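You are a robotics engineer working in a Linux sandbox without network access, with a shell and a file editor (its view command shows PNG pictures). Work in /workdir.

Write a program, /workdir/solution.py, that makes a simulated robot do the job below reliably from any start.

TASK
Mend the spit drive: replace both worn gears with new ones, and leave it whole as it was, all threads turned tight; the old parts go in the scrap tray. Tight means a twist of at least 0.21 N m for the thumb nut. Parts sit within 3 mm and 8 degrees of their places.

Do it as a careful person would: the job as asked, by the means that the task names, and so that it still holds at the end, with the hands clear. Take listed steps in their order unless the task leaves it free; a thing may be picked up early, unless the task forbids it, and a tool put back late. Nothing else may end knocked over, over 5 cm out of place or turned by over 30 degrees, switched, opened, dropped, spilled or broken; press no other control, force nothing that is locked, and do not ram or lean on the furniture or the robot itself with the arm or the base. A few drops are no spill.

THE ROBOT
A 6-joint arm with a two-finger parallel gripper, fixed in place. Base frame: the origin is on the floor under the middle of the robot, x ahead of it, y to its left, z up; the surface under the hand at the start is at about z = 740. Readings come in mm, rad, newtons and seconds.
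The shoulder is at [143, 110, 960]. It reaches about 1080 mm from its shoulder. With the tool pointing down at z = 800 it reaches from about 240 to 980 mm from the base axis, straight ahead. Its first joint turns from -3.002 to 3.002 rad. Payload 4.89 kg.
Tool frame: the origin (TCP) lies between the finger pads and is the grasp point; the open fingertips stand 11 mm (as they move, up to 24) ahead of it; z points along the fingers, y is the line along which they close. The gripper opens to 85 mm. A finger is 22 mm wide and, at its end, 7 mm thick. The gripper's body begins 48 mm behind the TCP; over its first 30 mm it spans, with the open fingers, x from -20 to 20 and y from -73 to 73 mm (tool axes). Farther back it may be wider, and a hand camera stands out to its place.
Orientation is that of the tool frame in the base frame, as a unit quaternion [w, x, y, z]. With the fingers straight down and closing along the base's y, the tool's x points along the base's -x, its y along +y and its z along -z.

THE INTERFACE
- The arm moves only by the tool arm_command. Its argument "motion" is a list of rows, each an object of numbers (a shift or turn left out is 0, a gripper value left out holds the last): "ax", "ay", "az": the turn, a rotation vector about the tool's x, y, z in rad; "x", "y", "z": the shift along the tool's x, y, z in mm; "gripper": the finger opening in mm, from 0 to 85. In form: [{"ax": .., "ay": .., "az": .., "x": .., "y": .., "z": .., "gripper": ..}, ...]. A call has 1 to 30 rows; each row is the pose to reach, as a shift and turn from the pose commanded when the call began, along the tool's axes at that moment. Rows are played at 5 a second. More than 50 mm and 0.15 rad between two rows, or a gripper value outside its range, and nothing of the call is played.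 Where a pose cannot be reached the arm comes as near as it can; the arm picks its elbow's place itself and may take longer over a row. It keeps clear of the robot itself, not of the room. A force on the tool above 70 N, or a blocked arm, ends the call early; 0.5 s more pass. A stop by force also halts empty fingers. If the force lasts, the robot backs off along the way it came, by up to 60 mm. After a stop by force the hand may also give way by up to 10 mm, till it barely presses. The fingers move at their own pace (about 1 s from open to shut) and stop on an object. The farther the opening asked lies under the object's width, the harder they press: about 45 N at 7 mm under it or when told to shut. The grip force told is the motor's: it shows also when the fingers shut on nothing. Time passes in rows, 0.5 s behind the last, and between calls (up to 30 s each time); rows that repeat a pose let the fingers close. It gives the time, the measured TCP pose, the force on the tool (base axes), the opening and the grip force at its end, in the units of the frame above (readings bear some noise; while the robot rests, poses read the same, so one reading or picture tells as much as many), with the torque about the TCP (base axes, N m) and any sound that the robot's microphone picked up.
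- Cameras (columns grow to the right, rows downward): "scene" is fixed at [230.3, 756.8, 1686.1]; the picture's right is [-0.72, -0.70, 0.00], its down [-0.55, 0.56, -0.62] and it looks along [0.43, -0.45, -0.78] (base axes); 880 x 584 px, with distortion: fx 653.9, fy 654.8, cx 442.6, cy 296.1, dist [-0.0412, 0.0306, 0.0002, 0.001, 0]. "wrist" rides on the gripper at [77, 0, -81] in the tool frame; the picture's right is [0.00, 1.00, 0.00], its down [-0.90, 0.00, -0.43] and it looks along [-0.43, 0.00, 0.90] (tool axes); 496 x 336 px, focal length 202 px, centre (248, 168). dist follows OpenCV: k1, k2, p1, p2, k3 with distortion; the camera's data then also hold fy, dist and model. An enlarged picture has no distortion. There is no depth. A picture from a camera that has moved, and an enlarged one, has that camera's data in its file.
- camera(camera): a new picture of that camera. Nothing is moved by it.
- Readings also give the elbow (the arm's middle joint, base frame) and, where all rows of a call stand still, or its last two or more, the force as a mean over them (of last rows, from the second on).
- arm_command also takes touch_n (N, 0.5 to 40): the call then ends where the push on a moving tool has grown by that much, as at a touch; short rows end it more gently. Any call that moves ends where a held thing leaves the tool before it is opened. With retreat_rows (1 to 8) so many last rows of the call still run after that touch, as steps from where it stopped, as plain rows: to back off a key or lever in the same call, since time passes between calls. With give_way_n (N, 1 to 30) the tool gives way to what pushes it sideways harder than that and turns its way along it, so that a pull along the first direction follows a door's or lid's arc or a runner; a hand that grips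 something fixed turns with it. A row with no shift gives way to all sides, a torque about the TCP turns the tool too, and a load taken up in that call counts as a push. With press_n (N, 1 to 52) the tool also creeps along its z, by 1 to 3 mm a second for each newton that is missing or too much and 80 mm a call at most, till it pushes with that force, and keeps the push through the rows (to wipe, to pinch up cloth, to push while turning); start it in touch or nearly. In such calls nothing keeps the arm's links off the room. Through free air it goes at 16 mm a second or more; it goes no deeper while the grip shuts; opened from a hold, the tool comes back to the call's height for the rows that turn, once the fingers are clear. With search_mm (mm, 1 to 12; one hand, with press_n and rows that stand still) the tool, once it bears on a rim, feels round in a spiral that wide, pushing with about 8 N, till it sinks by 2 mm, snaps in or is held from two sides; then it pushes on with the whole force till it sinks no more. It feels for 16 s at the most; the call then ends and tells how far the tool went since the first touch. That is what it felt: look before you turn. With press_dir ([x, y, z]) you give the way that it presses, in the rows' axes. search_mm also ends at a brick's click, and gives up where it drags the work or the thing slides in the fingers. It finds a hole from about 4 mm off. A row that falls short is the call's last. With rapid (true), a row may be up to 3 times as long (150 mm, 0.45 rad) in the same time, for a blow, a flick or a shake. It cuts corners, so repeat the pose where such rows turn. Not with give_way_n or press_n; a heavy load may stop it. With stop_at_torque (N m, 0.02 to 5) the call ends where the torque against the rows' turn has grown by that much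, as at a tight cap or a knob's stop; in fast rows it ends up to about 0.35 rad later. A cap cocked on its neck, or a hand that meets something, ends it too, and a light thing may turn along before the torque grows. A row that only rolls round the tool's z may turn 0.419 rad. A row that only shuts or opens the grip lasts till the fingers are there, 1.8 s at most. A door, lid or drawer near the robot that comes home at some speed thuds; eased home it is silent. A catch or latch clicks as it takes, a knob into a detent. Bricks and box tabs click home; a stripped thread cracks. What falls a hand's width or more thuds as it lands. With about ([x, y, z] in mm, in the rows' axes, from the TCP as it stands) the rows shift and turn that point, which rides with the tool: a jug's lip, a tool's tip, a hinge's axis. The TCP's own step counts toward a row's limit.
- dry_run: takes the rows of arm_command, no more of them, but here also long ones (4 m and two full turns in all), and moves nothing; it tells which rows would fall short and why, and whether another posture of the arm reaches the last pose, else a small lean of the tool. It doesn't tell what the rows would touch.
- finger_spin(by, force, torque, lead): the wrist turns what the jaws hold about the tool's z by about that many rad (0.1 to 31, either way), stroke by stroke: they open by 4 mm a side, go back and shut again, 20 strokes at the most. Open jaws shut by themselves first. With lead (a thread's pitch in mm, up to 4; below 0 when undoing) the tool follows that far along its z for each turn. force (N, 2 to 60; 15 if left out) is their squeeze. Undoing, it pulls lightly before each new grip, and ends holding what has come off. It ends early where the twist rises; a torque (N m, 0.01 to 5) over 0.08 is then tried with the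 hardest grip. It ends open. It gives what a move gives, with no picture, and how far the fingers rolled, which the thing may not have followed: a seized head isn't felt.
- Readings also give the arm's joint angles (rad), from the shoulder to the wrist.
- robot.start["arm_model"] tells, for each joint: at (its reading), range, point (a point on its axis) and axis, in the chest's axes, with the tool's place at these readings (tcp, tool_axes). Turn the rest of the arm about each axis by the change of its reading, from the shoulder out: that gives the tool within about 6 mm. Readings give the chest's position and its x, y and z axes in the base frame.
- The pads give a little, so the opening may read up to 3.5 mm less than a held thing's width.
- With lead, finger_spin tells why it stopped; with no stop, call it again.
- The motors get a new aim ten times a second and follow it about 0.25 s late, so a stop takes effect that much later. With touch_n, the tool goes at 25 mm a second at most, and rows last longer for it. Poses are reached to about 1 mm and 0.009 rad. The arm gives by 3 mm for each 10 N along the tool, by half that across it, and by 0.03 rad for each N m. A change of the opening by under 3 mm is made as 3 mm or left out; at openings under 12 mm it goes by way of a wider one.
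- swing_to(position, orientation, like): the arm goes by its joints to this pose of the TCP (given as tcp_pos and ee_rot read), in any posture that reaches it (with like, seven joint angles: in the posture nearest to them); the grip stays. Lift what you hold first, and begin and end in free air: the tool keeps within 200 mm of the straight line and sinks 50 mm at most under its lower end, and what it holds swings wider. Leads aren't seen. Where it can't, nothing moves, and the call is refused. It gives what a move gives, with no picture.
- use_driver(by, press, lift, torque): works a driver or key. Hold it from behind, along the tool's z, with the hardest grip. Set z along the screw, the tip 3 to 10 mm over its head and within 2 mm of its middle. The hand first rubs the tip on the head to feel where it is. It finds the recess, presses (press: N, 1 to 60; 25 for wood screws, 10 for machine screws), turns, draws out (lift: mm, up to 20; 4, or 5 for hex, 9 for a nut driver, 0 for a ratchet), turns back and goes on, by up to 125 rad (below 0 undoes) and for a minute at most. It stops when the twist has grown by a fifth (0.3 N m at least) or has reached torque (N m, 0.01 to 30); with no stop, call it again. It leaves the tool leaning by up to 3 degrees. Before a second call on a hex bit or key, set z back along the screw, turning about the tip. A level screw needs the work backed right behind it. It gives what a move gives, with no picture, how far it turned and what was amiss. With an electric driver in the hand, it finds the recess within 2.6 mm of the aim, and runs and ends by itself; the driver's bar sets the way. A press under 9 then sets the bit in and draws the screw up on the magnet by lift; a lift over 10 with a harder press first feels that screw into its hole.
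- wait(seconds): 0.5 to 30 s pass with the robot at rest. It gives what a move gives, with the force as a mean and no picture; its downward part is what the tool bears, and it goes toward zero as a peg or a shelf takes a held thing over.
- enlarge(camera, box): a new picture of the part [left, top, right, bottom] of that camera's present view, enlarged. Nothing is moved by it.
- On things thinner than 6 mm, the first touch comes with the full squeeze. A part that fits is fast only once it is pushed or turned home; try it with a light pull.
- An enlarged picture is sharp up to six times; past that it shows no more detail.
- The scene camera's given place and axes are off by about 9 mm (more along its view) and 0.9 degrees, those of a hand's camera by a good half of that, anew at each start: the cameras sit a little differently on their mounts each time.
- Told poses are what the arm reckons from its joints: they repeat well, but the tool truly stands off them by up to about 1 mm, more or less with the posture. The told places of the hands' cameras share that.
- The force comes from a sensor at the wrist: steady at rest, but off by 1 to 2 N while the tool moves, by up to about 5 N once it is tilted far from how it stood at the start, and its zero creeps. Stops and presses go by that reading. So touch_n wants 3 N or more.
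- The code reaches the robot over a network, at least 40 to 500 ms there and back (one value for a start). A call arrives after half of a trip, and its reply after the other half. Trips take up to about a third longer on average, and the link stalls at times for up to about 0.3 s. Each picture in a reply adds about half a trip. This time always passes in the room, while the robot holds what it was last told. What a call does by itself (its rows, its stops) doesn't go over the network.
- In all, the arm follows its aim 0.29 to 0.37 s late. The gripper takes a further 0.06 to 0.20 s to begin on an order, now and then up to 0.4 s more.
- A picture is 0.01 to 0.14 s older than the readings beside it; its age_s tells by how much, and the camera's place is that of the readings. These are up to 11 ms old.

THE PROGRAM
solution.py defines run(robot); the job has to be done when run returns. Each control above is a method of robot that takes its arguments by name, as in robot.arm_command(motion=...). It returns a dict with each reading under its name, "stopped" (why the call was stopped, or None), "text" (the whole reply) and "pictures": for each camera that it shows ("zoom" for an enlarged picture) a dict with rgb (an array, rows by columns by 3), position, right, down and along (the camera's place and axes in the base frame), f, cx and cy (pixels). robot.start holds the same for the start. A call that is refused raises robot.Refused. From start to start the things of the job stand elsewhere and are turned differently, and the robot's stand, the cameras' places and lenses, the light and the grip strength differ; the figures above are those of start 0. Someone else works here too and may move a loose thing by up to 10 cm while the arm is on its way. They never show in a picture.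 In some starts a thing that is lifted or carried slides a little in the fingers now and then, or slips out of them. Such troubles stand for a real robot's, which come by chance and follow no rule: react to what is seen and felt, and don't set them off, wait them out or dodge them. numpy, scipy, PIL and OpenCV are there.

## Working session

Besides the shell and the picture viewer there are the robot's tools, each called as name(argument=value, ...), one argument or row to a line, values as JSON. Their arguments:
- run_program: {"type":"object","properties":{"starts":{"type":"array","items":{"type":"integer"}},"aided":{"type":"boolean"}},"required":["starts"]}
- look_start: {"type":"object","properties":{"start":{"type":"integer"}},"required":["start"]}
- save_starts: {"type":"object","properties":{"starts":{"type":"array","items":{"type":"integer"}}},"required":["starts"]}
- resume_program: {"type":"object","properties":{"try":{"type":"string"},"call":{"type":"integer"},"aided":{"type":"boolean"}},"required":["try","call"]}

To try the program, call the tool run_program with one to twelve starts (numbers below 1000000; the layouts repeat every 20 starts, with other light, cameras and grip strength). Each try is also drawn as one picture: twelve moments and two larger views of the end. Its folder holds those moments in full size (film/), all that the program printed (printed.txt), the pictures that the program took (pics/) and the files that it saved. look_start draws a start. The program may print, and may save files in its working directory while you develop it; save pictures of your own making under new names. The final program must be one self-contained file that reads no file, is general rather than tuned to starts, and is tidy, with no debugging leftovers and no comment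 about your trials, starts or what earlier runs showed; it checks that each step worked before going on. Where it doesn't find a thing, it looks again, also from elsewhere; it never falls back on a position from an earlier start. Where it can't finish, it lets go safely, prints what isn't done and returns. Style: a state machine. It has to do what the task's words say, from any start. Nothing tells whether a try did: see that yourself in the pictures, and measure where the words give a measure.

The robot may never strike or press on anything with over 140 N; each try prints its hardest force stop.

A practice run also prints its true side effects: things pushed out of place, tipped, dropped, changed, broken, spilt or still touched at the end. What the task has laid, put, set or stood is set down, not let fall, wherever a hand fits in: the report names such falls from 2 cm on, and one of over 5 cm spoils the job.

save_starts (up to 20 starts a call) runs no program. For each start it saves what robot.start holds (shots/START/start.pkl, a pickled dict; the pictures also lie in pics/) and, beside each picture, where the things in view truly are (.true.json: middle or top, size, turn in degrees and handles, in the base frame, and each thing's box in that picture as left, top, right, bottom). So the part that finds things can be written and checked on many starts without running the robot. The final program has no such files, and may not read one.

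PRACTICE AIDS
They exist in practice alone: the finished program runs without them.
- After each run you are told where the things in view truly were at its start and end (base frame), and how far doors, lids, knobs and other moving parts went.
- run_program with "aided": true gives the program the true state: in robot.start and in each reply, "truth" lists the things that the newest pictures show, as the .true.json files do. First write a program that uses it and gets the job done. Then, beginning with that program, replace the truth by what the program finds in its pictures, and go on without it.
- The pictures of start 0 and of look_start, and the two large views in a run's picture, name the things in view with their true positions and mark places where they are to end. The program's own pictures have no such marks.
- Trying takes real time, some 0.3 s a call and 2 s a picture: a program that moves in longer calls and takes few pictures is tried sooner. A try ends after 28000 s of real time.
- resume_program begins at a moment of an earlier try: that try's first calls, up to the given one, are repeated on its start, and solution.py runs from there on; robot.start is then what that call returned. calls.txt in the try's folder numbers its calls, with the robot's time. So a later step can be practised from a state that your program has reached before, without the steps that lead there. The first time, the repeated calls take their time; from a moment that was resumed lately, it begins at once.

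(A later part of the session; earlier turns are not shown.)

```bash
cd /workdir && cat src/d_arm.py src/e_bench.py
```

```text
# ---------------------------------------------------------------------------- the arm

DOWN = Pose(R=np.diag([-1.0, 1.0, -1.0]))
CAMERA_SEAT = at(77, 0, -81, pitch=-25.5) @ at(yaw=90)      # the wrist camera in the tool frame
WRIST_PICTURE = np.array([496, 336])
NEAREST = 295           # how near the wrist may come to the first joint's axis
MOST_TURN = 112.5       # how far the hand may turn to either side of the heading that it faces


def hand_at(point, yaw, lean=0):
    """The tool pointing down, its camera trailing on the heading yaw, its fingers tipped ahead by lean."""
    return at(*point, yaw=yaw, pitch=-lean) @ DOWN


def hand_yaw(tool):
    return (tool @ DOWN).yaw


def backed(tool, distance):
    return tool @ at(z=-distance)


def fingertip(opening):
    """How far the fingertips stand ahead of the TCP."""
    return np.interp(opening, (16, 30, 45, 85), (24.6, 23.8, 21.9, 11.1))


def finger_boxes(opening):
    """Boxes (low corner, high corner) round the fingers and their links, in the tool frame."""
    tip, half = fingertip(opening), opening / 2
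    boxes = [((-11.5, half - 0.3, tip - 38), (11.5, half + 8, tip)),
             ((-11.5, half + 5, tip - 45), (11.5, half + 15, tip - 13)),
             ((-19, half + 2, -38), (19, half / 2 + 42, tip - 36)),
             ((-20, half / 2 + 8, -80), (20, 73, -38))]
    return boxes + [((low[0], -high[1], low[2]), (high[0], -low[1], high[2])) for low, high in boxes]


def finger_solids(tool, opening):
    return [prism(rectangle(*np.subtract(high, low)[:2], *np.add(high, low)[:2] / 2), low[2], high[2]).placed(tool)
            for low, high in finger_boxes(opening)]


@functools.lru_cache(maxsize=64)
def hand_points(opening, fine=False):
    """Points all over the fingers, the camera and the wrist, in the tool frame; if fine, dense on the fingertips."""
    points = [lifted(ring(44, 10), z) for z in range(-260, -79, 45)]
    for low, high in finger_boxes(opening) + [((45, -25, -125), (105, 25, -58))]:
        spacing = 5 if fine and high[2] > -5 else 16
        ticks = [np.linspace(a, b, 2 + int((b - a) / spacing)) for a, b in zip(low, high)]
        points.append(np.array(list(itertools.product(*ticks))))
    return np.vstack(points)


class Arm:
    """The robot's moves and readings. It keeps track of the commanded pose, which rows start from."""

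    def __init__(self, robot):
        self.robot = robot
        self.facing = 0         # the heading about which the hand turns to either side
        self.read(robot.start)
        self.aim = self.tool
        points = np.array(robot.start["arm_model"]["point"]) + robot.start["chest position"]
        sideways = np.array(robot.start["arm_model"]["axis"][1])
        upper, fore = (np.linalg.norm(np.cross(link, sideways)) for link in np.diff(points[2:5], axis=0))
        tcp = np.array(robot.start["arm_model"]["tcp"]) + robot.start["chest position"]
        self.shoulder, self.span = points[0], upper + fore
        self.offset = (points[5] - points[0]) @ sideways
        self.wrist = np.linalg.norm(np.cross(points[6] - points[5], robot.start["arm_model"]["axis"][6]))
        self.hand = np.linalg.norm(np.cross(tcp - points[5], robot.start["arm_model"]["axis"][5]))

    def read(self, reply):
        self.tool = Pose(reply["tcp_pos"], Rotation.from_quat(np.roll(reply["ee_rot"], -1)).as_matrix())
        self.width, self.text, self.stopped = reply["grip_width"], reply["text"], reply["stopped"]
        self.swing, self.push = np.degrees(reply["joint angles"][0]), reply["wrist_force"][2]

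    def spare_reach(self, tool):
        """How far a pose lies within the arm's reach, on the far side or on the near one."""
        knuckle = tool((0, 0, -self.hand)) - self.shoulder
        out = np.sqrt(max(knuckle[:2] @ knuckle[:2] - self.offset ** 2, 1))
        plane = at(yaw=heading(knuckle) - np.degrees(np.arctan2(self.offset, out))).R
        link = unit(np.cross(tool.R[:, 2], plane[:, 1]))
        stretch = np.linalg.norm(plane @ (out, 0, knuckle[2]) - self.wrist * link)
        return min(self.span - stretch, np.linalg.norm(knuckle[:2]) - NEAREST)

    def within_reach(self, tool):
        """The pose, drawn toward the middle of the arm's range until it is reached with ease."""
        middle = self.shoulder[:2] + 0.7 * self.span * unit((tool.p - self.shoulder)[:2])
        poses = [tool.shifted(*share * (middle - tool.p[:2])) for share in np.linspace(0, 1, 40)]
        return next((pose for pose in poses if self.spare_reach(pose) > 15), poses[-1])

    def reaches(self, *poses):
        """Whether the arm would get to the last pose by way of the others, as it is now posed."""
        return "fall short" not in self.robot.dry_run(motion=self.rows(poses))["text"]

    def turn_range(self):
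        """The headings that the hand may take: within its last joint's range, the camera off the far side."""
        swing = self.facing + wrap(self.swing - self.facing)
        return max(self.facing - MOST_TURN, swing - 165), min(self.facing + MOST_TURN, swing + 165)

    def between(self, start, end, step):
        """Poses from start to end, the hand turning by way of the side that it faces."""
        angles = np.array([Rotation.from_matrix((pose @ DOWN).R).as_euler("ZYX", degrees=True) for pose in (start, end)])
        angles[:, 0] = self.facing + wrap(angles[:, 0] - self.facing)
        turn = angles[1] - angles[0]
        count = int(np.ceil(max(np.linalg.norm(end.p - start.p) / step, np.linalg.norm(turn) / 7.5, 1)))
        return [at(*start.p + k / count * (end.p - start.p), *angles[0] + k / count * turn) @ DOWN
                for k in range(1, count + 1)]

    def play(self, rows, end, **options):
        """Sends rows that end at a pose; tells whether they ran through."""
        start = self.aim
        self.read(self.robot.arm_command(motion=rows, **options))
        self.aim = self.tool if self.stopped or "out of reach" in self.text else end
        if "out of reach" in self.text:
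            raise Setback("a pose was out of reach")
        if not self.stopped:
            return True
        if "by as much as was asked" in self.stopped:
            way = unit(end.p - start.p)
            self.aim = Pose(start.p + way * ((self.tool.p - start.p) @ way), start.R)
        elif "torque" not in self.stopped:
            raise Setback("the held part slipped out" if "left the tool" in self.stopped else "the arm was blocked")
        return False

    def rows(self, poses, opening=None):
        shifts = [self.aim.inverse() @ pose for pose in poses]
        fingers = {} if opening is None else {"gripper": float(opening)}
        return [dict(zip(("x", "y", "z", "ax", "ay", "az"), np.r_[shift.p, Rotation.from_matrix(shift.R).as_rotvec()].tolist()),
                     **fingers) for shift in shifts]

    def follow(self, poses, opening=None, **options):
        batches = [poses[first:first + 22] for first in range(0, len(poses), 22)]
        return all(self.play(self.rows(batch, opening), batch[-1], **options) for batch in batches)

    def move(self, *targets, step=40, opening=None):
        """Goes through free air by way of the targets, and trims the tracked pose by the reading."""
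        poses = []
        for start, end in zip((self.aim,) + targets, targets):
            poses += self.between(start, end, step) + [end]
        self.follow(poses, opening)
        error = np.r_[self.tool.p - self.aim.p, Rotation.from_matrix(self.tool.R @ self.aim.R.T).as_rotvec()]
        self.aim = self.aim.nudged(error * (0.8 if np.linalg.norm(error[:3]) > 1.5 else 0.3))

    def feel(self, target, force, slow=0, creep=1.5):
        """Goes straight to the target, creeping over the last stretch; tells whether it met something."""
        way = target.p - self.aim.p
        near = target.shifted(*-unit(way) * min(slow, np.linalg.norm(way)))
        poses = self.between(self.aim, near, 5) + (self.between(near, target, creep) if slow else [])
        return not self.follow(poses, touch_n=force)

    def grip(self, opening):
        self.play([{"gripper": float(opening)}], self.aim)

    def roll_rows(self, angle, sink, step=23):
        count = int(np.ceil(max(abs(angle) / step, abs(sink) / 0.55, 1)))
        return [{"az": float(np.radians(angle) * k / count), "z": float(sink * k / count)} for k in range(1, count + 1)]

    def roll(self, angle, sink=0, step=23, **options):
        """Turns the tool clockwise about its axis while it sinks; tells whether it ran through."""
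        return self.play(self.roll_rows(angle, sink, step), self.aim @ at(z=sink, yaw=angle), **options)

    def regrip(self, yaw, height, opening):
        """Opens the upright hand, rolls it to a heading and height, and shuts it again."""
        angle = wrap(hand_yaw(self.aim) - self.facing) - wrap(yaw - self.facing)
        sink = self.aim.p[2] - height
        rows = self.roll_rows(angle, sink)
        rows = [{"gripper": float(opening)}] + rows + [rows[-1], dict(rows[-1], gripper=0.0)]
        self.play(rows, self.aim @ at(z=sink, yaw=angle))

    def tighten(self, torque):
        """Turns what is between the fingers clockwise; tells whether the twist rose to the torque."""
        self.read(self.robot.finger_spin(by=1.2, force=25, torque=torque, lead=PITCH))
        self.aim = self.tool
        return "rose to the torque" in self.text


class Eyes:
    """The two cameras, with what has been learnt of their mounts and colours."""

    def __init__(self, robot, arm):
        self.robot, self.arm = robot, arm
        self.mounts = {"wrist": Pose(), "scene": Pose()}
        self.woods = {"wrist": None, "scene": None}
        self.slack = None       # how far the arm's readings lie off the told place of its camera

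    def scene(self):
        picture = self.robot.camera(camera="scene")["pictures"]["scene"]
        return View(picture, self.mounts["scene"], self.woods["scene"], finger_solids(self.arm.tool, self.arm.width))

    def wrist(self, point=None, radius=None):
        """A picture from the hand: the whole view, or enlarged to a radius about a point."""
        frame = None if point is None else self.frame(point, radius)
        if frame is None:
            picture = self.robot.camera(camera="wrist")["pictures"]["wrist"]
        else:
            picture = self.robot.enlarge(camera="wrist", box=frame)["pictures"]["zoom"]
        tool = told_pose(picture) @ CAMERA_SEAT.inverse()
        slack = self.arm.tool.p - tool.p
        self.slack = slack if self.slack is None else self.slack + 0.2 * (slack - self.slack)
        tool = tool.shifted(*self.slack)
        view = View(dict(picture, position=picture["position"] + self.slack), self.mounts["wrist"],
                    self.woods["wrist"], finger_solids(tool, self.arm.width))
        view.tool = tool
        return view

    def frame(self, point, radius):
        """The part of the hand's picture that shows a radius about a point; None if that is most of it."""
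        lens = self.robot.start["pictures"]["wrist"]
        local = (self.arm.tool @ CAMERA_SEAT @ self.mounts["wrist"]).inverse()(point)
        half = WRIST_PICTURE / 2 * max(lens["f"] * radius / max(local[2], 1) / (WRIST_PICTURE[1] / 2), 1 / 6)
        if half[1] > 0.45 * WRIST_PICTURE[1]:
            return None
        middle = np.clip(local[:2] / local[2] * lens["f"] + (lens["cx"], lens["cy"]), half, WRIST_PICTURE - half)
        return [int(round(edge)) for edge in np.r_[middle - half, middle + half]]


# ---------------------------------------------------------------------------- planning

HOVER = 45              # how far back from its grip the hand looks at a part
PLAY = 14               # how much wider than a part the fingers open
TIGHT_PLAY = 9          # the same for a part that has fallen among other things
MOST_LEAN = 62          # how far off the vertical the hand may point
CAMERA_LEAN = 37        # the same with its camera underneath
PINCHES = ((0, 9), (0, 5), (5, 5), (-5, 5), (8, 3), (-8, 3))    # places on a pad: across it, and back from its tip


def awkwardness(up):
    """By how much the hand leans too far, given the vertical in the axes of a hand that points down."""
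    return np.maximum(angle_between(up, UP) - MOST_LEAN, 0) + np.maximum(90 - CAMERA_LEAN - angle_between(up, (1, 0, 0)), 0)


class Bench:
    """What is known of the table and the things on it, and the grips, places and ways planned from that."""

    def __init__(self, arm):
        self.arm = arm
        self.table = TABLE
        self.drive = None       # the drive's frame
        self.front = None       # the same place, with the robot toward -y
        self.views = []         # pictures of the table as it was found
        self.leaflet = self.tray = self.crank = self.cover = self.held = None
        self.nuts, self.worn, self.new = [], [], []
        self.blocked = []       # places on the table that turned out not to be free
        self.chance = np.random.default_rng(0)

    def set_drive(self, drive):
        self.drive = drive.level().at_height(self.table)
        behind = self.drive.inverse()(self.arm.shoulder)[1] > 0
        self.front = self.drive @ at(yaw=180 * behind)
        self.arm.facing = wrap(self.front.yaw + 90)

    def parts(self):
        return [part for part in [self.crank, self.cover] + self.nuts + self.worn + self.new if part]

    def obstacles(self, but=None, fine=False):
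        solids = placed(DRIVE_DETAIL if fine else DRIVE_BULK, self.drive)
        solids += placed(LEAFLET_BULK, self.leaflet) if self.leaflet else []
        solids += placed(TRAY_DETAIL if fine else TRAY_BULK, self.tray) if self.tray else []
        for part in self.parts():
            if part is not but and part is not self.held and not part.lost:
                solids += placed(GEAR_BULK if part in self.new + self.worn else part.model.solids, part.pose)
        return solids

    def table_top(self, rise=0):
        return Solid(UP[None], np.array([self.table + rise]))

    def over(self, x, y, z):
        """The hand, square and pointing down, over a place in front of the drive."""
        return self.arm.within_reach(hand_at(self.front((x, y, z)), self.arm.facing))

    def mounted(self, part, pose=None):
        """Whether a part is on its pin, stud or shafts, though maybe not all the way down."""
        pose = pose or part.pose
        return part.seat is not None and apart(pose, part.seat) < 6 and pose.tilt < 15

    def seated(self, part):
        square = part.model.round or abs(wrap(part.pose.yaw - part.seat.yaw)) < 6
        return apart(part.pose, part.seat) < 2.5 and abs(part.pose.p[2] - part.seat.p[2]) < 1.8 and part.pose.tilt < 5 and square

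    def in_tray(self, part):
        x, y, z = self.tray.inverse()(part.pose(part.model.middle))
        return abs(x) < 58 and abs(y) < 43 and z < 28

    def stands(self, part):
        """Whether a part can be taken by its usual grip: from its place in the drive, or upright from the table."""
        model, mounted = part.model, self.mounted(part)
        if not mounted and (angle_between(model.upright, part.pose.R[2]) > 8 or model.lowest(part.pose) > self.table + 3):
            return False
        tool = self.plan_grip(part)
        if not model.round and abs(wrap(hand_yaw(part.seat @ part.pose.inverse() @ tool) - self.arm.facing)) > 100:
            return False
        return mounted or (self.room(tool, model.width + PLAY, self.obstacles(part)) > 2 and self.arm.spare_reach(tool) > 0)

    def resting(self, model, pose):
        """How a part stands on the table at a pose's place and heading."""
        standing = at(*pose.p, pose.yaw) @ Pose(R=turn_between(model.upright, UP))
        return standing.shifted(z=self.table - model.lowest(standing))

    def room(self, tool, opening, solids, fine=False):
        """How near the open hand comes to the solids on its way in to a pose."""
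        points = hand_points(opening, fine)
        return clearance(np.vstack([backed(tool, way)(points) for way in (0, 20, HOVER)]), solids)

    def plan_way(self, target, opening):
        """The lowest clear route for the hand, and what it holds, to a pose."""
        arm, solids = self.arm, self.obstacles() + [self.table_top()]
        points = hand_points(round(opening))
        if self.held:
            points = np.vstack([points, self.held.grip(self.held.model.surface)])
        need = min(10, clearance(arm.aim(points), solids) - 1, clearance(target(points), solids) - 1)

        def room(route):
            poses = [pose for leg in zip((arm.aim,) + route, route) for pose in arm.between(*leg, 25)]
            return min(clearance(np.vstack([pose(points) for pose in poses]), solids),
                       min(arm.spare_reach(pose) for pose in poses) + 10)

        heights = max(arm.aim.p[2], target.p[2]) + np.array([0, 20, 45, 80, 130])
        detour = self.over(0, -120, 130)
        routes = [(target,)] + [(arm.aim.at_height(z), target.at_height(z), target) for z in heights]
        routes += [(arm.aim.at_height(z), detour.at_height(z), target.at_height(z), target) for z in heights]
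        return next((route for route in routes if room(route) >= need), None) or max(routes, key=room)

    def plan_grip(self, part, yaw=None):
        """The tool's pose for a part's usual grip: clear of its neighbours, leaning only to gain reach."""
        model, facing = part.model, self.arm.facing

        def tool_at(yaw, lean):
            slant = np.sin(np.radians(lean))
            tips = part.pose @ at(*model.grip, yaw - part.pose.yaw) @ at(11 * slant, 0, 11 * slant)
            return backed(tips @ hand_at((0, 0, 0), 0, lean), fingertip(model.width))

        if not model.round:
            return tool_at(facing + wrap(part.pose.yaw + 90 - facing, 180), 0)
        if yaw is not None or self.mounted(part):
            return tool_at(facing if yaw is None else yaw, 0)
        solids = self.obstacles(part)

        def cost(option):
            tool = tool_at(*option)
            spare = min(self.arm.spare_reach(tool.shifted(z=z)) for z in (0, HOVER))
            return (20 * max(0, 12 - self.room(tool, model.width + PLAY, solids)) + 30 * max(0, 10 - spare)
                    + option[1] + abs(option[0] - facing) / 10)

        if cost((facing, 0)) == 0:
            return tool_at(facing, 0)
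        return tool_at(*min(itertools.product(facing + np.arange(-90, 91, 15), range(0, CAMERA_LEAN, 6)), key=cost))

    def pinches(self, part):
        """All the ways to pinch a part as it lies: their cost, its pose in the tool frame, and its width there."""
        model = part.model
        for middle, width, headings in model.holds:
            fingers = finger_solids(Pose(), width + 3) + finger_solids(Pose(), width + TIGHT_PLAY)
            for closing, approach in itertools.product(headings, range(0, 360, 10)):
                pads = hand_at(middle, closing - 90, approach)
                hand = part.pose @ pads @ DOWN
                if awkwardness(hand.R[2]) > 0 or abs(wrap(hand.yaw - self.arm.facing)) > MOST_TURN:
                    continue
                for across, depth in PINCHES:
                    grip = (pads @ at(across, 0, depth - fingertip(width))).inverse()
                    body = grip(model.edges[:, :3])
                    if body[:, 2].min() > -42 and clearance(body, fingers) > 0.5:
                        yield hand.tilt / 2 + 3 * abs(across) + 3 * (9 - depth), grip, width

    def plan_rescue(self, part):
        """The tool's pose and the width for picking up a tumbled part so that it can be set down nearer upright."""
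        solids, options = self.obstacles(part, fine=True) + [self.table_top(-1.3)], []
        for cost, grip, width in self.pinches(part):
            rest_cost, regrips, _ = self.plan_rest(part, grip, width)
            futile = regrips > 0 and regrips >= part.model.nearest_rest(part.pose)[1]
            options.append((cost + rest_cost + 150 * futile + self.chance.uniform(0, 15), part.pose @ grip.inverse(), width))
        best, least = None, np.inf
        for cost, tool, width in sorted(options, key=lambda option: option[0]):
            if cost >= least:
                break
            if min(self.arm.spare_reach(pose) for pose in (tool, backed(tool, HOVER), tool.shifted(z=60))) > 5:
                room = self.room(tool, width + TIGHT_PLAY, solids, fine=True)
                cost += 25 * max(0, 2.5 - room) + 150 * max(0, -room)
                if cost < least and self.arm.reaches(self.over(0, -120, 130), tool):
                    best, least = (tool, width), cost
        if best is None:
            raise Setback(f"the {part.name} cannot be reached")
        return best

    def plan_rest(self, part, grip, width):
        """The best way to set down a part held so: its cost, the regrips still to go, and its pose over the origin."""
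        model, facing, held = part.model, self.arm.facing, DOWN @ grip
        ups, regrips, leeways = (np.repeat(column, 4, axis=0) for column in zip(*model.rests))
        ups = ups @ held.R.T
        tipping = np.minimum(leeways * np.tile(np.linspace(0, 1, 4), len(model.rests)), angle_between(ups, UP))
        leans = angle_between(ups, UP) - tipping
        ups = np.column_stack([unit(ups[:, :2]) * np.sin(np.radians(leans))[:, None], np.cos(np.radians(leans))])
        falls = (held(model.edges[:, :3]) @ ups.T).min(axis=0) - (DOWN(hand_points(width + PLAY)) @ ups.T).min(axis=0)
        costs = 100 * regrips + 1.5 * tipping + leans / 2 + 50 * awkwardness(ups) + 15 * np.maximum(falls + 1, 0)
        best = costs.argmin()
        hand = Pose(R=turn_between(ups[best], UP))
        wanted = 0 if model.round or regrips[best] else wrap(hand.yaw + part.seat.yaw - (hand @ held).yaw - facing)
        pose = at(yaw=facing + np.clip(wanted, -95, 95) - hand.yaw) @ hand @ held
        return costs[best] + max(0, abs(wanted) - 90), regrips[best], Pose((0, 0, pose.p[2] - model.lowest(pose)), pose.R)

    def free_spot(self, part, taken=()):
        """The nearest pose on bare table for the part as it is held, with room for the hand and to grip the others."""
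        model, hand = part.model, hand_points(part.width + PLAY)
        solids = self.obstacles(part) + self.blocked + list(taken)
        gears = [solid for gear in self.new if gear is not part for solid in placed(GEAR_BULK, gear.pose)]
        _, regrips, attitude = self.plan_rest(part, part.grip, part.width)
        start = self.front.inverse()(part.pose.p)
        places = itertools.product(range(-380, 381, 20), range(-330, -60, 20), (0, -25, 25, -55, 55))
        places = sorted(places, key=lambda place: np.hypot(*place[:2] - start[:2]) + 4 * abs(place[2]))
        for margin in (110, 70, 35, 15)[0 if regrips else 2:]:
            for x, y, turn in places:
                pose = at(*self.front((x, y, 0)), turn) @ attitude
                tool, body = pose @ part.grip.inverse(), pose(model.surface)
                if (clearance(body, solids) > margin and clearance(body, gears) > min(1.5 * margin, margin + 20)
                        and self.arm.spare_reach(hand_at(pose(model.grip) + 90 * UP, 0)) > max(40, margin)
                        and min(self.arm.spare_reach(tool), self.arm.spare_reach(backed(tool, HOVER))) > 20
                        and abs(wrap(hand_yaw(tool) - self.arm.facing)) < MOST_TURN and clearance(tool(hand), solids) > 10
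                        and self.bare(pose, model) and self.arm.reaches(self.over(0, -120, 130), tool)):
                    return pose
        raise Setback(f"there is no room to set the {part.name} down")

    def bare(self, pose, model):
        points = lifted(pose(np.vstack([model.surface, model.surround]))[:, :2], self.table)
        return np.max([view.has("wood", points) for view in self.views], axis=0).mean() > 0.97

    def tray_spot(self, gear):
        """Where a worn gear is to stand in the tray, clear of the other one."""
        others = [other.pose(other.model.middle) for other in self.worn if other is not gear and self.in_tray(other)]
        places = [self.tray((side * x, y, TRAY_FLOOR)) for x, y in ((27, 0), (38, 20), (38, -20)) for side in (1, -1)]
        place = max(places, key=lambda place: min([47] + [np.linalg.norm((place - other)[:2]) for other in others]))
        return at(*place, (self.arm.aim @ gear.grip).yaw)
```

```bash
cd /workdir && cat src/f_worker.py
```

```text
# ---------------------------------------------------------------------------- looking and handling

TIGHT = 0.45            # N m for the thumb nuts, well over the 0.21 that they need
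LOOKOUTS = ((-230, -150), (170, -150), (-30, -270), (-400, -80), (350, -80), (-80, -30))


class Worker(Bench):
    """The skills that the job is made of. Each checks its own work and raises Setback if that failed."""

    def __init__(self, robot):
        super().__init__(Arm(robot))
        self.robot = robot
        self.eyes = Eyes(robot, self.arm)

    # ------------------------------------------------------------------ looking

    def overview(self, x, y):
        tool = self.over(x, y, 285)
        self.arm.move(self.arm.aim.at_height(max(self.arm.aim.p[2], tool.p[2])), tool, opening=85)
        return self.eyes.wrist()

    def look_from(self, point, height, turn=0, opening=None):
        """Brings the hand over a point, so far above the table."""
        self.travel(self.arm.within_reach(hand_at((*point[:2], self.table + height), self.arm.facing + turn)), opening)

    def align_scene(self, views):
        """Corrects the scene camera's pose so that it sees the drive where it is."""
        seen = next(filter(None, (sight_drive(view, self.drive, 60) for view in views)), self.drive)
        self.eyes.mounts["scene"] = views[0].told.inverse() @ self.drive @ seen.inverse() @ views[0].told
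        self.eyes.woods["scene"] = views[0].wood
        for view in views:
            view.camera = view.told @ self.eyes.mounts["scene"]

    def sight_leaflet(self):
        starts = [seen.pose.at_height(self.table) for view in self.views[-3:]
                  for seen in sightings(view, LEAFLET, self.front @ at(y=220), 350, 10, 25, UPRIGHT, keep=2)]
        best = max((refine(self.views, LEAFLET, pose, FLAT, 8) for pose in starts), key=lambda seen: seen.fit, default=None)
        return best.pose if best and best.good(0.3, 0.2) else None

    def on_table(self, views, model, step, fit, around=None, span=620):
        """The poses in which the views show such a thing standing on the table, the surest first."""
        found = []
        for view in views:
            for seen in sightings(view, model, around or self.front, span, step, keep=4):
                amid_wood = view.has("wood", seen.pose(model.surround)).mean()
                if seen.good(fit, 0.5) and amid_wood > 0.25 and self.arm.spare_reach(hand_at(seen.pose.p, 0)) > -250:
                    found.append((seen.fit * seen.shown + 0.3 * amid_wood + 0.3 * bool(view.tool), seen.pose))
        poses = []
        for _, pose in sorted(found, key=lambda entry: -entry[0]):
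            if all(apart(pose, other) > 1.5 * model.radius for other in poses):
                poses.append(pose)
        return poses

    def sight_tray(self):
        for height in (150, 280):
            self.look_from(self.tray.p, height)
            poses = self.on_table([self.eyes.wrist()], TRAY, 4, 0.5, self.tray, 170)
            if poses:
                carried = at(*poses[0].p, self.tray.yaw + wrap(poses[0].yaw - self.tray.yaw, 180))
                for gear in self.worn:
                    if gear is not self.held and self.in_tray(gear):
                        gear.pose = carried @ self.tray.inverse() @ gear.pose
                self.tray = carried
                return
        raise Setback("the tray does not show")

    def accept(self, part, seen, fit):
        """Takes a sighting for a part's pose, if it is good and not of something else that is known to be there."""
        middle = seen.pose(part.model.middle)
        if seen.good(fit) and (self.mounted(part, seen.pose) or clearance(middle, self.obstacles(part, fine=True)) > 0):
            part.pose, part.lost = seen.pose, False
            return True
        return False

    def inspect(self, part, span=12):
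        """Takes a close picture of a part from where the hand is; tells whether it shows there."""
        model = part.model
        view = self.eyes.wrist(part.pose(model.middle), 1.15 * model.radius + span)
        freedom = (10, 10, 10, 5, 5, 30) if part.off and self.mounted(part) else (30, 30, 1, 4, 4, 30) if model is CRANK else FLAT
        seen = sightings(view, model, part.pose, span, 1 + model.radius / 60, 6 if model is COVER else 25, freedom, keep=2)
        return bool(seen) and self.accept(part, seen[0], 0.45)

    def examine(self, part, point):
        """Looks closely at a point from two sides; tells whether the part lies there, whichever way up."""
        model, views, guesses = part.model, [], []
        for turn in (20, -20) if model is COVER else (38, -38):
            self.look_from(point, max(110, point[2] - self.table + 75) + model.radius * (1 if model is COVER else 0.5), turn, 85)
            views.append(self.eyes.wrist(point, 1.15 * model.radius + 30))
            if not guesses:
                starts = views[0].search_cover(part.pose.yaw) if model is COVER else views[0].search_attitudes(model, point, 25)
                guesses = distinct(model, [refine(views, model, pose, LOOSE, 3.5) for pose in starts], 6)
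                if not guesses or not guesses[0].good(0.4, 0.2):
                    return False
        seen = fit_anyhow(views, model, [guess.pose for guess in guesses], self.table)
        if model.lowest(seen.pose) < self.table + 2:
            seen.pose = seen.pose.shifted(z=self.table - model.lowest(seen.pose))
        return max(view.colour_shares(model, seen.pose)[0] for view in views) > 0.5 and self.accept(part, seen, 0.45)

    def spots(self, view, part):
        """Points at which a picture shows a patch of a part's colour that nothing known explains, the likeliest first."""
        model, eye, ticks = part.model, view.camera.p, np.arange(-450, 451, 5)
        grid = lifted(np.stack(np.meshgrid(ticks, ticks), axis=-1).reshape(-1, 2) + eye[:2], self.table + 10)

        def blurred(values, width):
            return cv2.GaussianBlur(values.reshape(len(ticks), -1), (0, 0), width / 5).ravel()

        def hidden(solids):
            return np.any([solid.hides(grid, eye) for solid in solids] + [np.zeros(len(grid), bool)], axis=0)

        bulk = placed(DRIVE_BULK[:1], self.drive) + placed(TRAY_BULK, self.tray)
        known = placed(LEAFLET_BULK, self.leaflet) if self.leaflet else []
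        known += [solid for other in self.parts() if other not in (part, self.cover) and not other.lost
                  for solid in placed(GEAR_BULK if other in self.new + self.worn else other.model.solids, other.pose)]
        tint = view.has(model.probes[0][0], grid)
        weight = view.shows(grid) * ~hidden(known) * (1 - 0.4 * hidden(bulk))
        scores = blurred(tint * weight, model.radius / 2) - 0.5 * blurred(tint, 1.5 * model.radius)
        scores *= 0.5 + 0.5 * np.exp(-np.linalg.norm((grid - part.pose.p)[:, :2], axis=1) / 150)
        points, solids = [], self.obstacles(part, fine=True) + [self.table_top()]
        while len(points) < 3 and scores.max() > 0.06:
            peak = grid[scores.argmax()]
            scores[np.linalg.norm(grid - peak, axis=1) < 20 + model.radius] = 0
            ray = peak + np.arange(90, -1, -3)[:, None] * unit(eye - peak)
            points.append(ray[np.argmax(np.min([solid.distance(ray) for solid in solids], axis=0) < 10.5)])
        return points

    def hunt(self, part):
        """Looks for a part round its last place, then all over the table."""
        model, tried = part.model, []
        for point, height in [(part.pose.p, 170 + 0.7 * model.radius)] + [(self.front((*place, 0)), 285) for place in LOOKOUTS]:
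            self.look_from(point, height, opening=85)
            view = self.eyes.wrist()
            standing = self.on_table([view], model, 3, 0.55, self.resting(model, at(*point)), 400) if model.round else []
            for spot in [pose(model.middle) for pose in standing] + self.spots(view, part):
                new = all(np.linalg.norm(spot - other) > 20 for other in tried)
                if new and clearance(spot, self.obstacles(part, fine=True)) > 0 and self.arm.spare_reach(hand_at(spot, 0)) > -200:
                    tried.append(spot)
                    if self.examine(part, spot):
                        return
        raise Setback(f"the {part.name} is nowhere to be seen")

    def locate(self, part):
        """Brings the open hand over a part and measures its pose; hunts for it and sets it upright if need be."""
        for _ in range(10):
            if part.lost:
                self.hunt(part)
            if part in self.worn and self.in_tray(part):
                return
            if not self.stands(part):
                self.set_upright(part)
                continue
            before = part.pose = part.pose if self.mounted(part) else self.resting(part.model, part.pose)
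            self.travel(backed(self.plan_grip(part), HOVER), part.model.width + PLAY)
            part.lost = not self.inspect(part)
            if not part.lost and apart(before, part.pose) < 8:
                return
        raise Setback(f"the {part.name} does not get to stand in view")

    def sight_held(self, part):
        """Measures how a part sits in the fingers."""
        model = part.model
        view = self.eyes.wrist((self.arm.tool @ part.grip)(model.middle), 1.15 * model.radius + 6)
        seen = sightings(view, model, view.tool @ part.grip, 4, 1, 3 if model is COVER else 15, FREE, keep=2)
        if not seen or not seen[0].good(0.5, 0.15):
            raise Setback(f"the {part.name} has shifted in the fingers")
        part.grip = view.tool.inverse() @ seen[0].pose

    def confirm_seated(self, part):
        part.pose = part.seat
        part.lost = not self.inspect(part, 6)
        if part.lost or not self.seated(part):
            raise Setback(f"the {part.name} does not sit in its place")

    def meshing_phase(self, pin):
        """The heading of an idler's teeth that suits both spit gears next to a pin; turns one if they differ."""
        along = self.drive.inverse()(pin.p)[0]
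        for _ in range(3):
            self.look_from(pin.p, 110, opening=45)
            view, spits = self.eyes.wrist(pin.p, 52), []
            for x in sorted(SPITS, key=lambda x: abs(x - along))[:2]:
                seen = sightings(view, SPIT_GEAR, self.drive @ at(x, 0, GEAR_SEAT), 2, 1, keep=1)
                if not seen or not seen[0].good(0.5):
                    raise Setback("a spit gear does not show")
                spits.append(seen[0].pose)
            spits.sort(key=lambda spit: -abs(wrap(spit.yaw - self.drive.yaw, 22.5)))
            phases = [15 - wrap(spit.yaw - self.drive.yaw, 22.5) * 16 / 12 for spit in spits]
            mismatch = wrap(phases[0] - phases[1], 30)
            if abs(mismatch) < 6:
                return self.drive.yaw + phases[1] + mismatch / 2
            self.turn_spit(spits[0], mismatch * 12 / 16)
        raise Setback("the spit gears' teeth do not line up")

    # ------------------------------------------------------------------ picking and placing

    def travel(self, target, opening=None):
        self.arm.move(*self.plan_way(target, max(self.arm.width, opening or 0)), opening=opening)
        if self.held:
            self.confirm_hold(self.held)

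    def grasp(self, part, tool=None, width=None):
        """Moves the open fingers in round a part and shuts them; by its usual grip unless another is given."""
        tool, part.width = tool or self.plan_grip(part), width or part.model.width
        self.arm.move(backed(tool, HOVER), backed(tool, 24), step=15)
        if self.arm.feel(tool, 6, slow=12 if width else 0) and np.linalg.norm(self.arm.aim.p - tool.p) > 2.5:
            raise Setback(f"the fingers met something on their way to the {part.name}")
        self.arm.grip(0)
        part.grip = self.arm.aim.inverse() @ part.pose
        self.confirm_hold(part)

    def holding(self):
        return self.held is not None and abs(self.arm.width - self.held.width) <= 3

    def confirm_hold(self, part):
        self.held = part
        if not self.holding():
            raise Setback(f"the {part.name} is not in the fingers")

    def lift(self, part, height):
        """Lifts the held part straight up: gently, except for the crank, whose push fit takes a firm pull."""
        part.off, top = True, self.arm.aim.shifted(z=height)
        if part is self.crank and self.mounted(part):
            self.arm.follow(self.arm.between(self.arm.aim, top, 6))
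        elif self.arm.feel(top, 20):
            raise Setback(f"the {part.name} is caught")
        self.confirm_hold(part)

    def fetch(self, part):
        """Picks up a located part with an upright grip; a far one is first set down nearer."""
        for _ in range(2):
            self.grasp(part)
            self.lift(part, 45 if self.mounted(part) else 25)
            if (part.grip.inverse() @ DOWN).tilt < 3:
                return
            self.park(part)
            self.locate(part)
        raise Setback(f"the {part.name} cannot be gripped upright")

    def set_upright(self, part):
        """Picks up a part that has tumbled or is hemmed in, and sets it down upright or a step nearer to that."""
        tool, width = self.plan_rescue(part)
        self.travel(backed(tool, HOVER), width + TIGHT_PLAY)
        part.lost = True
        self.grasp(part, tool, width)
        self.lift(part, 50)
        self.park(part)
        part.lost = True

    def park(self, part):
        """Sets the held part down on the table, keeping a place free for the cover."""
        cover, taken = self.cover, []
        if not cover.off:
            cover.grip, cover.width = self.plan_grip(cover).inverse() @ cover.pose, COVER.width
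            taken = placed(COVER.solids, self.free_spot(cover))
        part.pose = self.arm.aim @ part.grip
        for _ in range(3):
            pose = self.free_spot(part, taken)
            if self.set_down(part, pose):
                part.lost = not self.stands(part)
                return
            self.blocked.append(prism(ring(20, 8), 0, 20).placed(at(*pose.p[:2], self.table)))
        raise Setback(f"things are in the way of the {part.name}")

    def put_in_tray(self, gear):
        self.sight_tray()
        if not self.set_down(gear, self.tray_spot(gear)):
            raise Setback("something is in the way in the tray")
        self.sight_tray()
        gear.lost = not self.inspect(gear)
        if gear.lost or not self.in_tray(gear):
            raise Setback("the worn gear does not lie in the tray")

    def set_down(self, part, pose):
        """Lowers the held part until it stands and lets go; tells whether the way down was free."""
        tool = pose @ part.grip.inverse()
        self.travel(tool.shifted(z=40))
        self.arm.feel(tool.shifted(z=-8), 4, slow=13)
        if self.arm.tool.p[2] > tool.p[2] + 9:
            self.arm.move(tool.shifted(z=50))
            return False
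        self.let_go(part)
        part.pose = pose
        return True

    def let_go(self, part):
        part.pose, self.held = self.arm.aim @ part.grip, None
        self.arm.grip(part.width + PLAY)
        self.arm.move(backed(self.arm.aim, HOVER), step=15)

    # ------------------------------------------------------------------ fitting

    def insert(self, part, goal, height, force, short=1.5):
        """Lowers the held part onto its pins from a height, trying about if it stops short of the goal."""
        def tool_for(pose):
            tool = pose @ part.grip.inverse()
            if not part.model.round:
                return tool
            off_square = wrap(hand_yaw(tool) - self.arm.facing)
            return pose @ at(yaw=wrap(off_square, part.model.period) - off_square) @ part.grip.inverse()

        self.travel(tool_for(goal).shifted(z=height + 8))
        self.sight_held(part)
        self.arm.move(tool_for(goal).shifted(z=height), tool_for(goal).shifted(z=26 if part is self.cover else 18), step=10)
        for x, y, turn in ((0, 0, 0), (0, 0, 4), (0, 0, -4), (1.2, 0, 0), (-1.2, 0, 0), (0, 1.2, 0), (0, -1.2, 0)):
            if turn and part.model is not NEW_GEAR:
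                continue
            tool = tool_for(goal) @ part.grip @ at(x, y, 0, turn) @ part.grip.inverse()
            if x or y or turn:
                self.arm.move(tool.at_height(self.arm.aim.p[2] + 4), step=5)
            self.arm.feel(tool.shifted(z=-1.2), force, slow=30, creep=2)
            self.confirm_hold(part)
            if self.arm.tool.p[2] < tool.p[2] + short:
                return
        self.arm.move(tool_for(goal).shifted(z=height + 8), step=10)
        raise Setback(f"the {part.name} does not go down to its place")

    def turn_spit(self, spit, angle):
        """Turns a spit gear anticlockwise by its shaft."""
        shaft = Part("spit gear", SPIT_GEAR, spit, seat=spit)
        self.grasp(shaft)
        self.held = None
        self.arm.roll(-angle, step=3)
        self.let_go(shaft)

    def nut_grip(self, nut, rise):
        """Where the TCP holds a nut that stands so far above its seat."""
        return nut.seat.p + (0, 0, rise + NUT.grip[2] + fingertip(NUT.width))

    def stroke_from(self, nut, yaw, rise):
        self.arm.regrip(yaw, self.nut_grip(nut, rise)[2], NUT.width + 9)
        if abs(self.arm.width - NUT.width) > 3:
            raise Setback("the thumb nut is not in the fingers")

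    def straddle(self, nut):
        """Brings the open fingers round a nut on its stud, centred on the stud."""
        tool = hand_at(self.nut_grip(nut, 3), hand_yaw(self.arm.aim))
        self.arm.grip(NUT.width + PLAY)
        self.arm.move(tool.at_height(max(self.arm.aim.p[2], tool.p[2])), step=15)
        if self.arm.feel(tool, 6):
            raise Setback("the fingers met something over the thumb nut")

    def unscrew(self, nut):
        """Turns a nut back stroke by stroke until a light pull lifts it; ends holding it."""
        turns, nut.width = 5 * nut.off, NUT.width
        self.straddle(nut)
        nut.off = True
        low, high = self.arm.turn_range()
        while turns < 14:
            self.stroke_from(nut, low, min(turns * PITCH, THREAD_START - NUT_SEAT))
            self.arm.roll(low - high, (low - high) / 360 * PITCH - 0.3)
            turns += (high - low) / 360
            nut.grip = self.arm.aim.inverse() @ nut.seat.shifted(z=min(turns * PITCH, THREAD_START - NUT_SEAT))
            if turns > 5 and not self.arm.feel(self.arm.aim.shifted(z=5), 5, slow=5, creep=1):
                return self.confirm_hold(nut)
        raise Setback("the thumb nut does not come off")

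    def screw_on(self, nut):
        """Runs a nut down stroke by stroke, then tightens it."""
        self.straddle(nut)
        low, high = self.arm.turn_range()
        for stroke in range(22):
            self.stroke_from(nut, high, 2)
            step = 23 if (stroke + 1) * (high - low) < 5.7 * 360 else 12
            if self.arm.roll(high - low, (high - low) / 360 * PITCH + 0.7, step, stop_at_torque=0.12):
                continue
            self.stroke_from(nut, self.arm.facing + 30 + wrap(hand_yaw(self.arm.aim) - self.arm.facing - 30, 45), 1)
            tight = self.arm.tighten(TIGHT)
            self.arm.grip(NUT.width + PLAY)
            if tight:
                return self.arm.move(hand_at(self.nut_grip(nut, HOVER), hand_yaw(self.arm.aim)), step=15)
            self.straddle(nut)
        raise Setback("the thumb nut does not get tight")

    def press_home(self, crank):
        """Pushes on the crank's hub with shut fingers, harder each time, until it snaps in."""
        home = hand_at(crank.seat((0, 0, 18 + fingertip(0))), hand_yaw(self.plan_grip(crank)))
        self.arm.move(home.shifted(z=30), step=15)
        self.arm.grip(0)
        self.arm.move(home.shifted(z=10), step=10)
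        for depth in range(6, 27, 4):
            self.arm.follow(self.arm.between(self.arm.aim, home.shifted(z=-depth), 1.5))
            if "snap" in self.arm.text or self.arm.push > 48:
                break
        self.arm.move(home.shifted(z=35), step=10)
        self.arm.grip(CRANK.width + PLAY)

    # ------------------------------------------------------------------ getting out of trouble

    def recover(self):
        """Empties the hand, by setting down what it holds, and lifts it clear."""
        for attempt in range(4):
            try:
                part = self.held
                if self.holding() and attempt >= 2:
                    self.arm.feel(self.arm.aim.at_height(self.table), 4)
                elif self.holding() and not self.arm.feel(self.arm.aim.shifted(z=20), 15):
                    self.park(part)
                if self.held:
                    part.pose, part.lost, self.held = self.arm.aim @ part.grip, True, None
                self.arm.grip(np.clip(self.arm.width + 10, 30, 85))
                self.arm.move(self.arm.aim.at_height(max(self.arm.aim.p[2], self.table + 130)), step=15)
                return
            except (Setback, self.robot.Refused):
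                continue

    def stand_back(self):
        if self.front:
            try:
                self.travel(self.over(0, -200, 260))
            except (Setback, self.robot.Refused) as why:
                print(f"Could not stand back: {why}")
```

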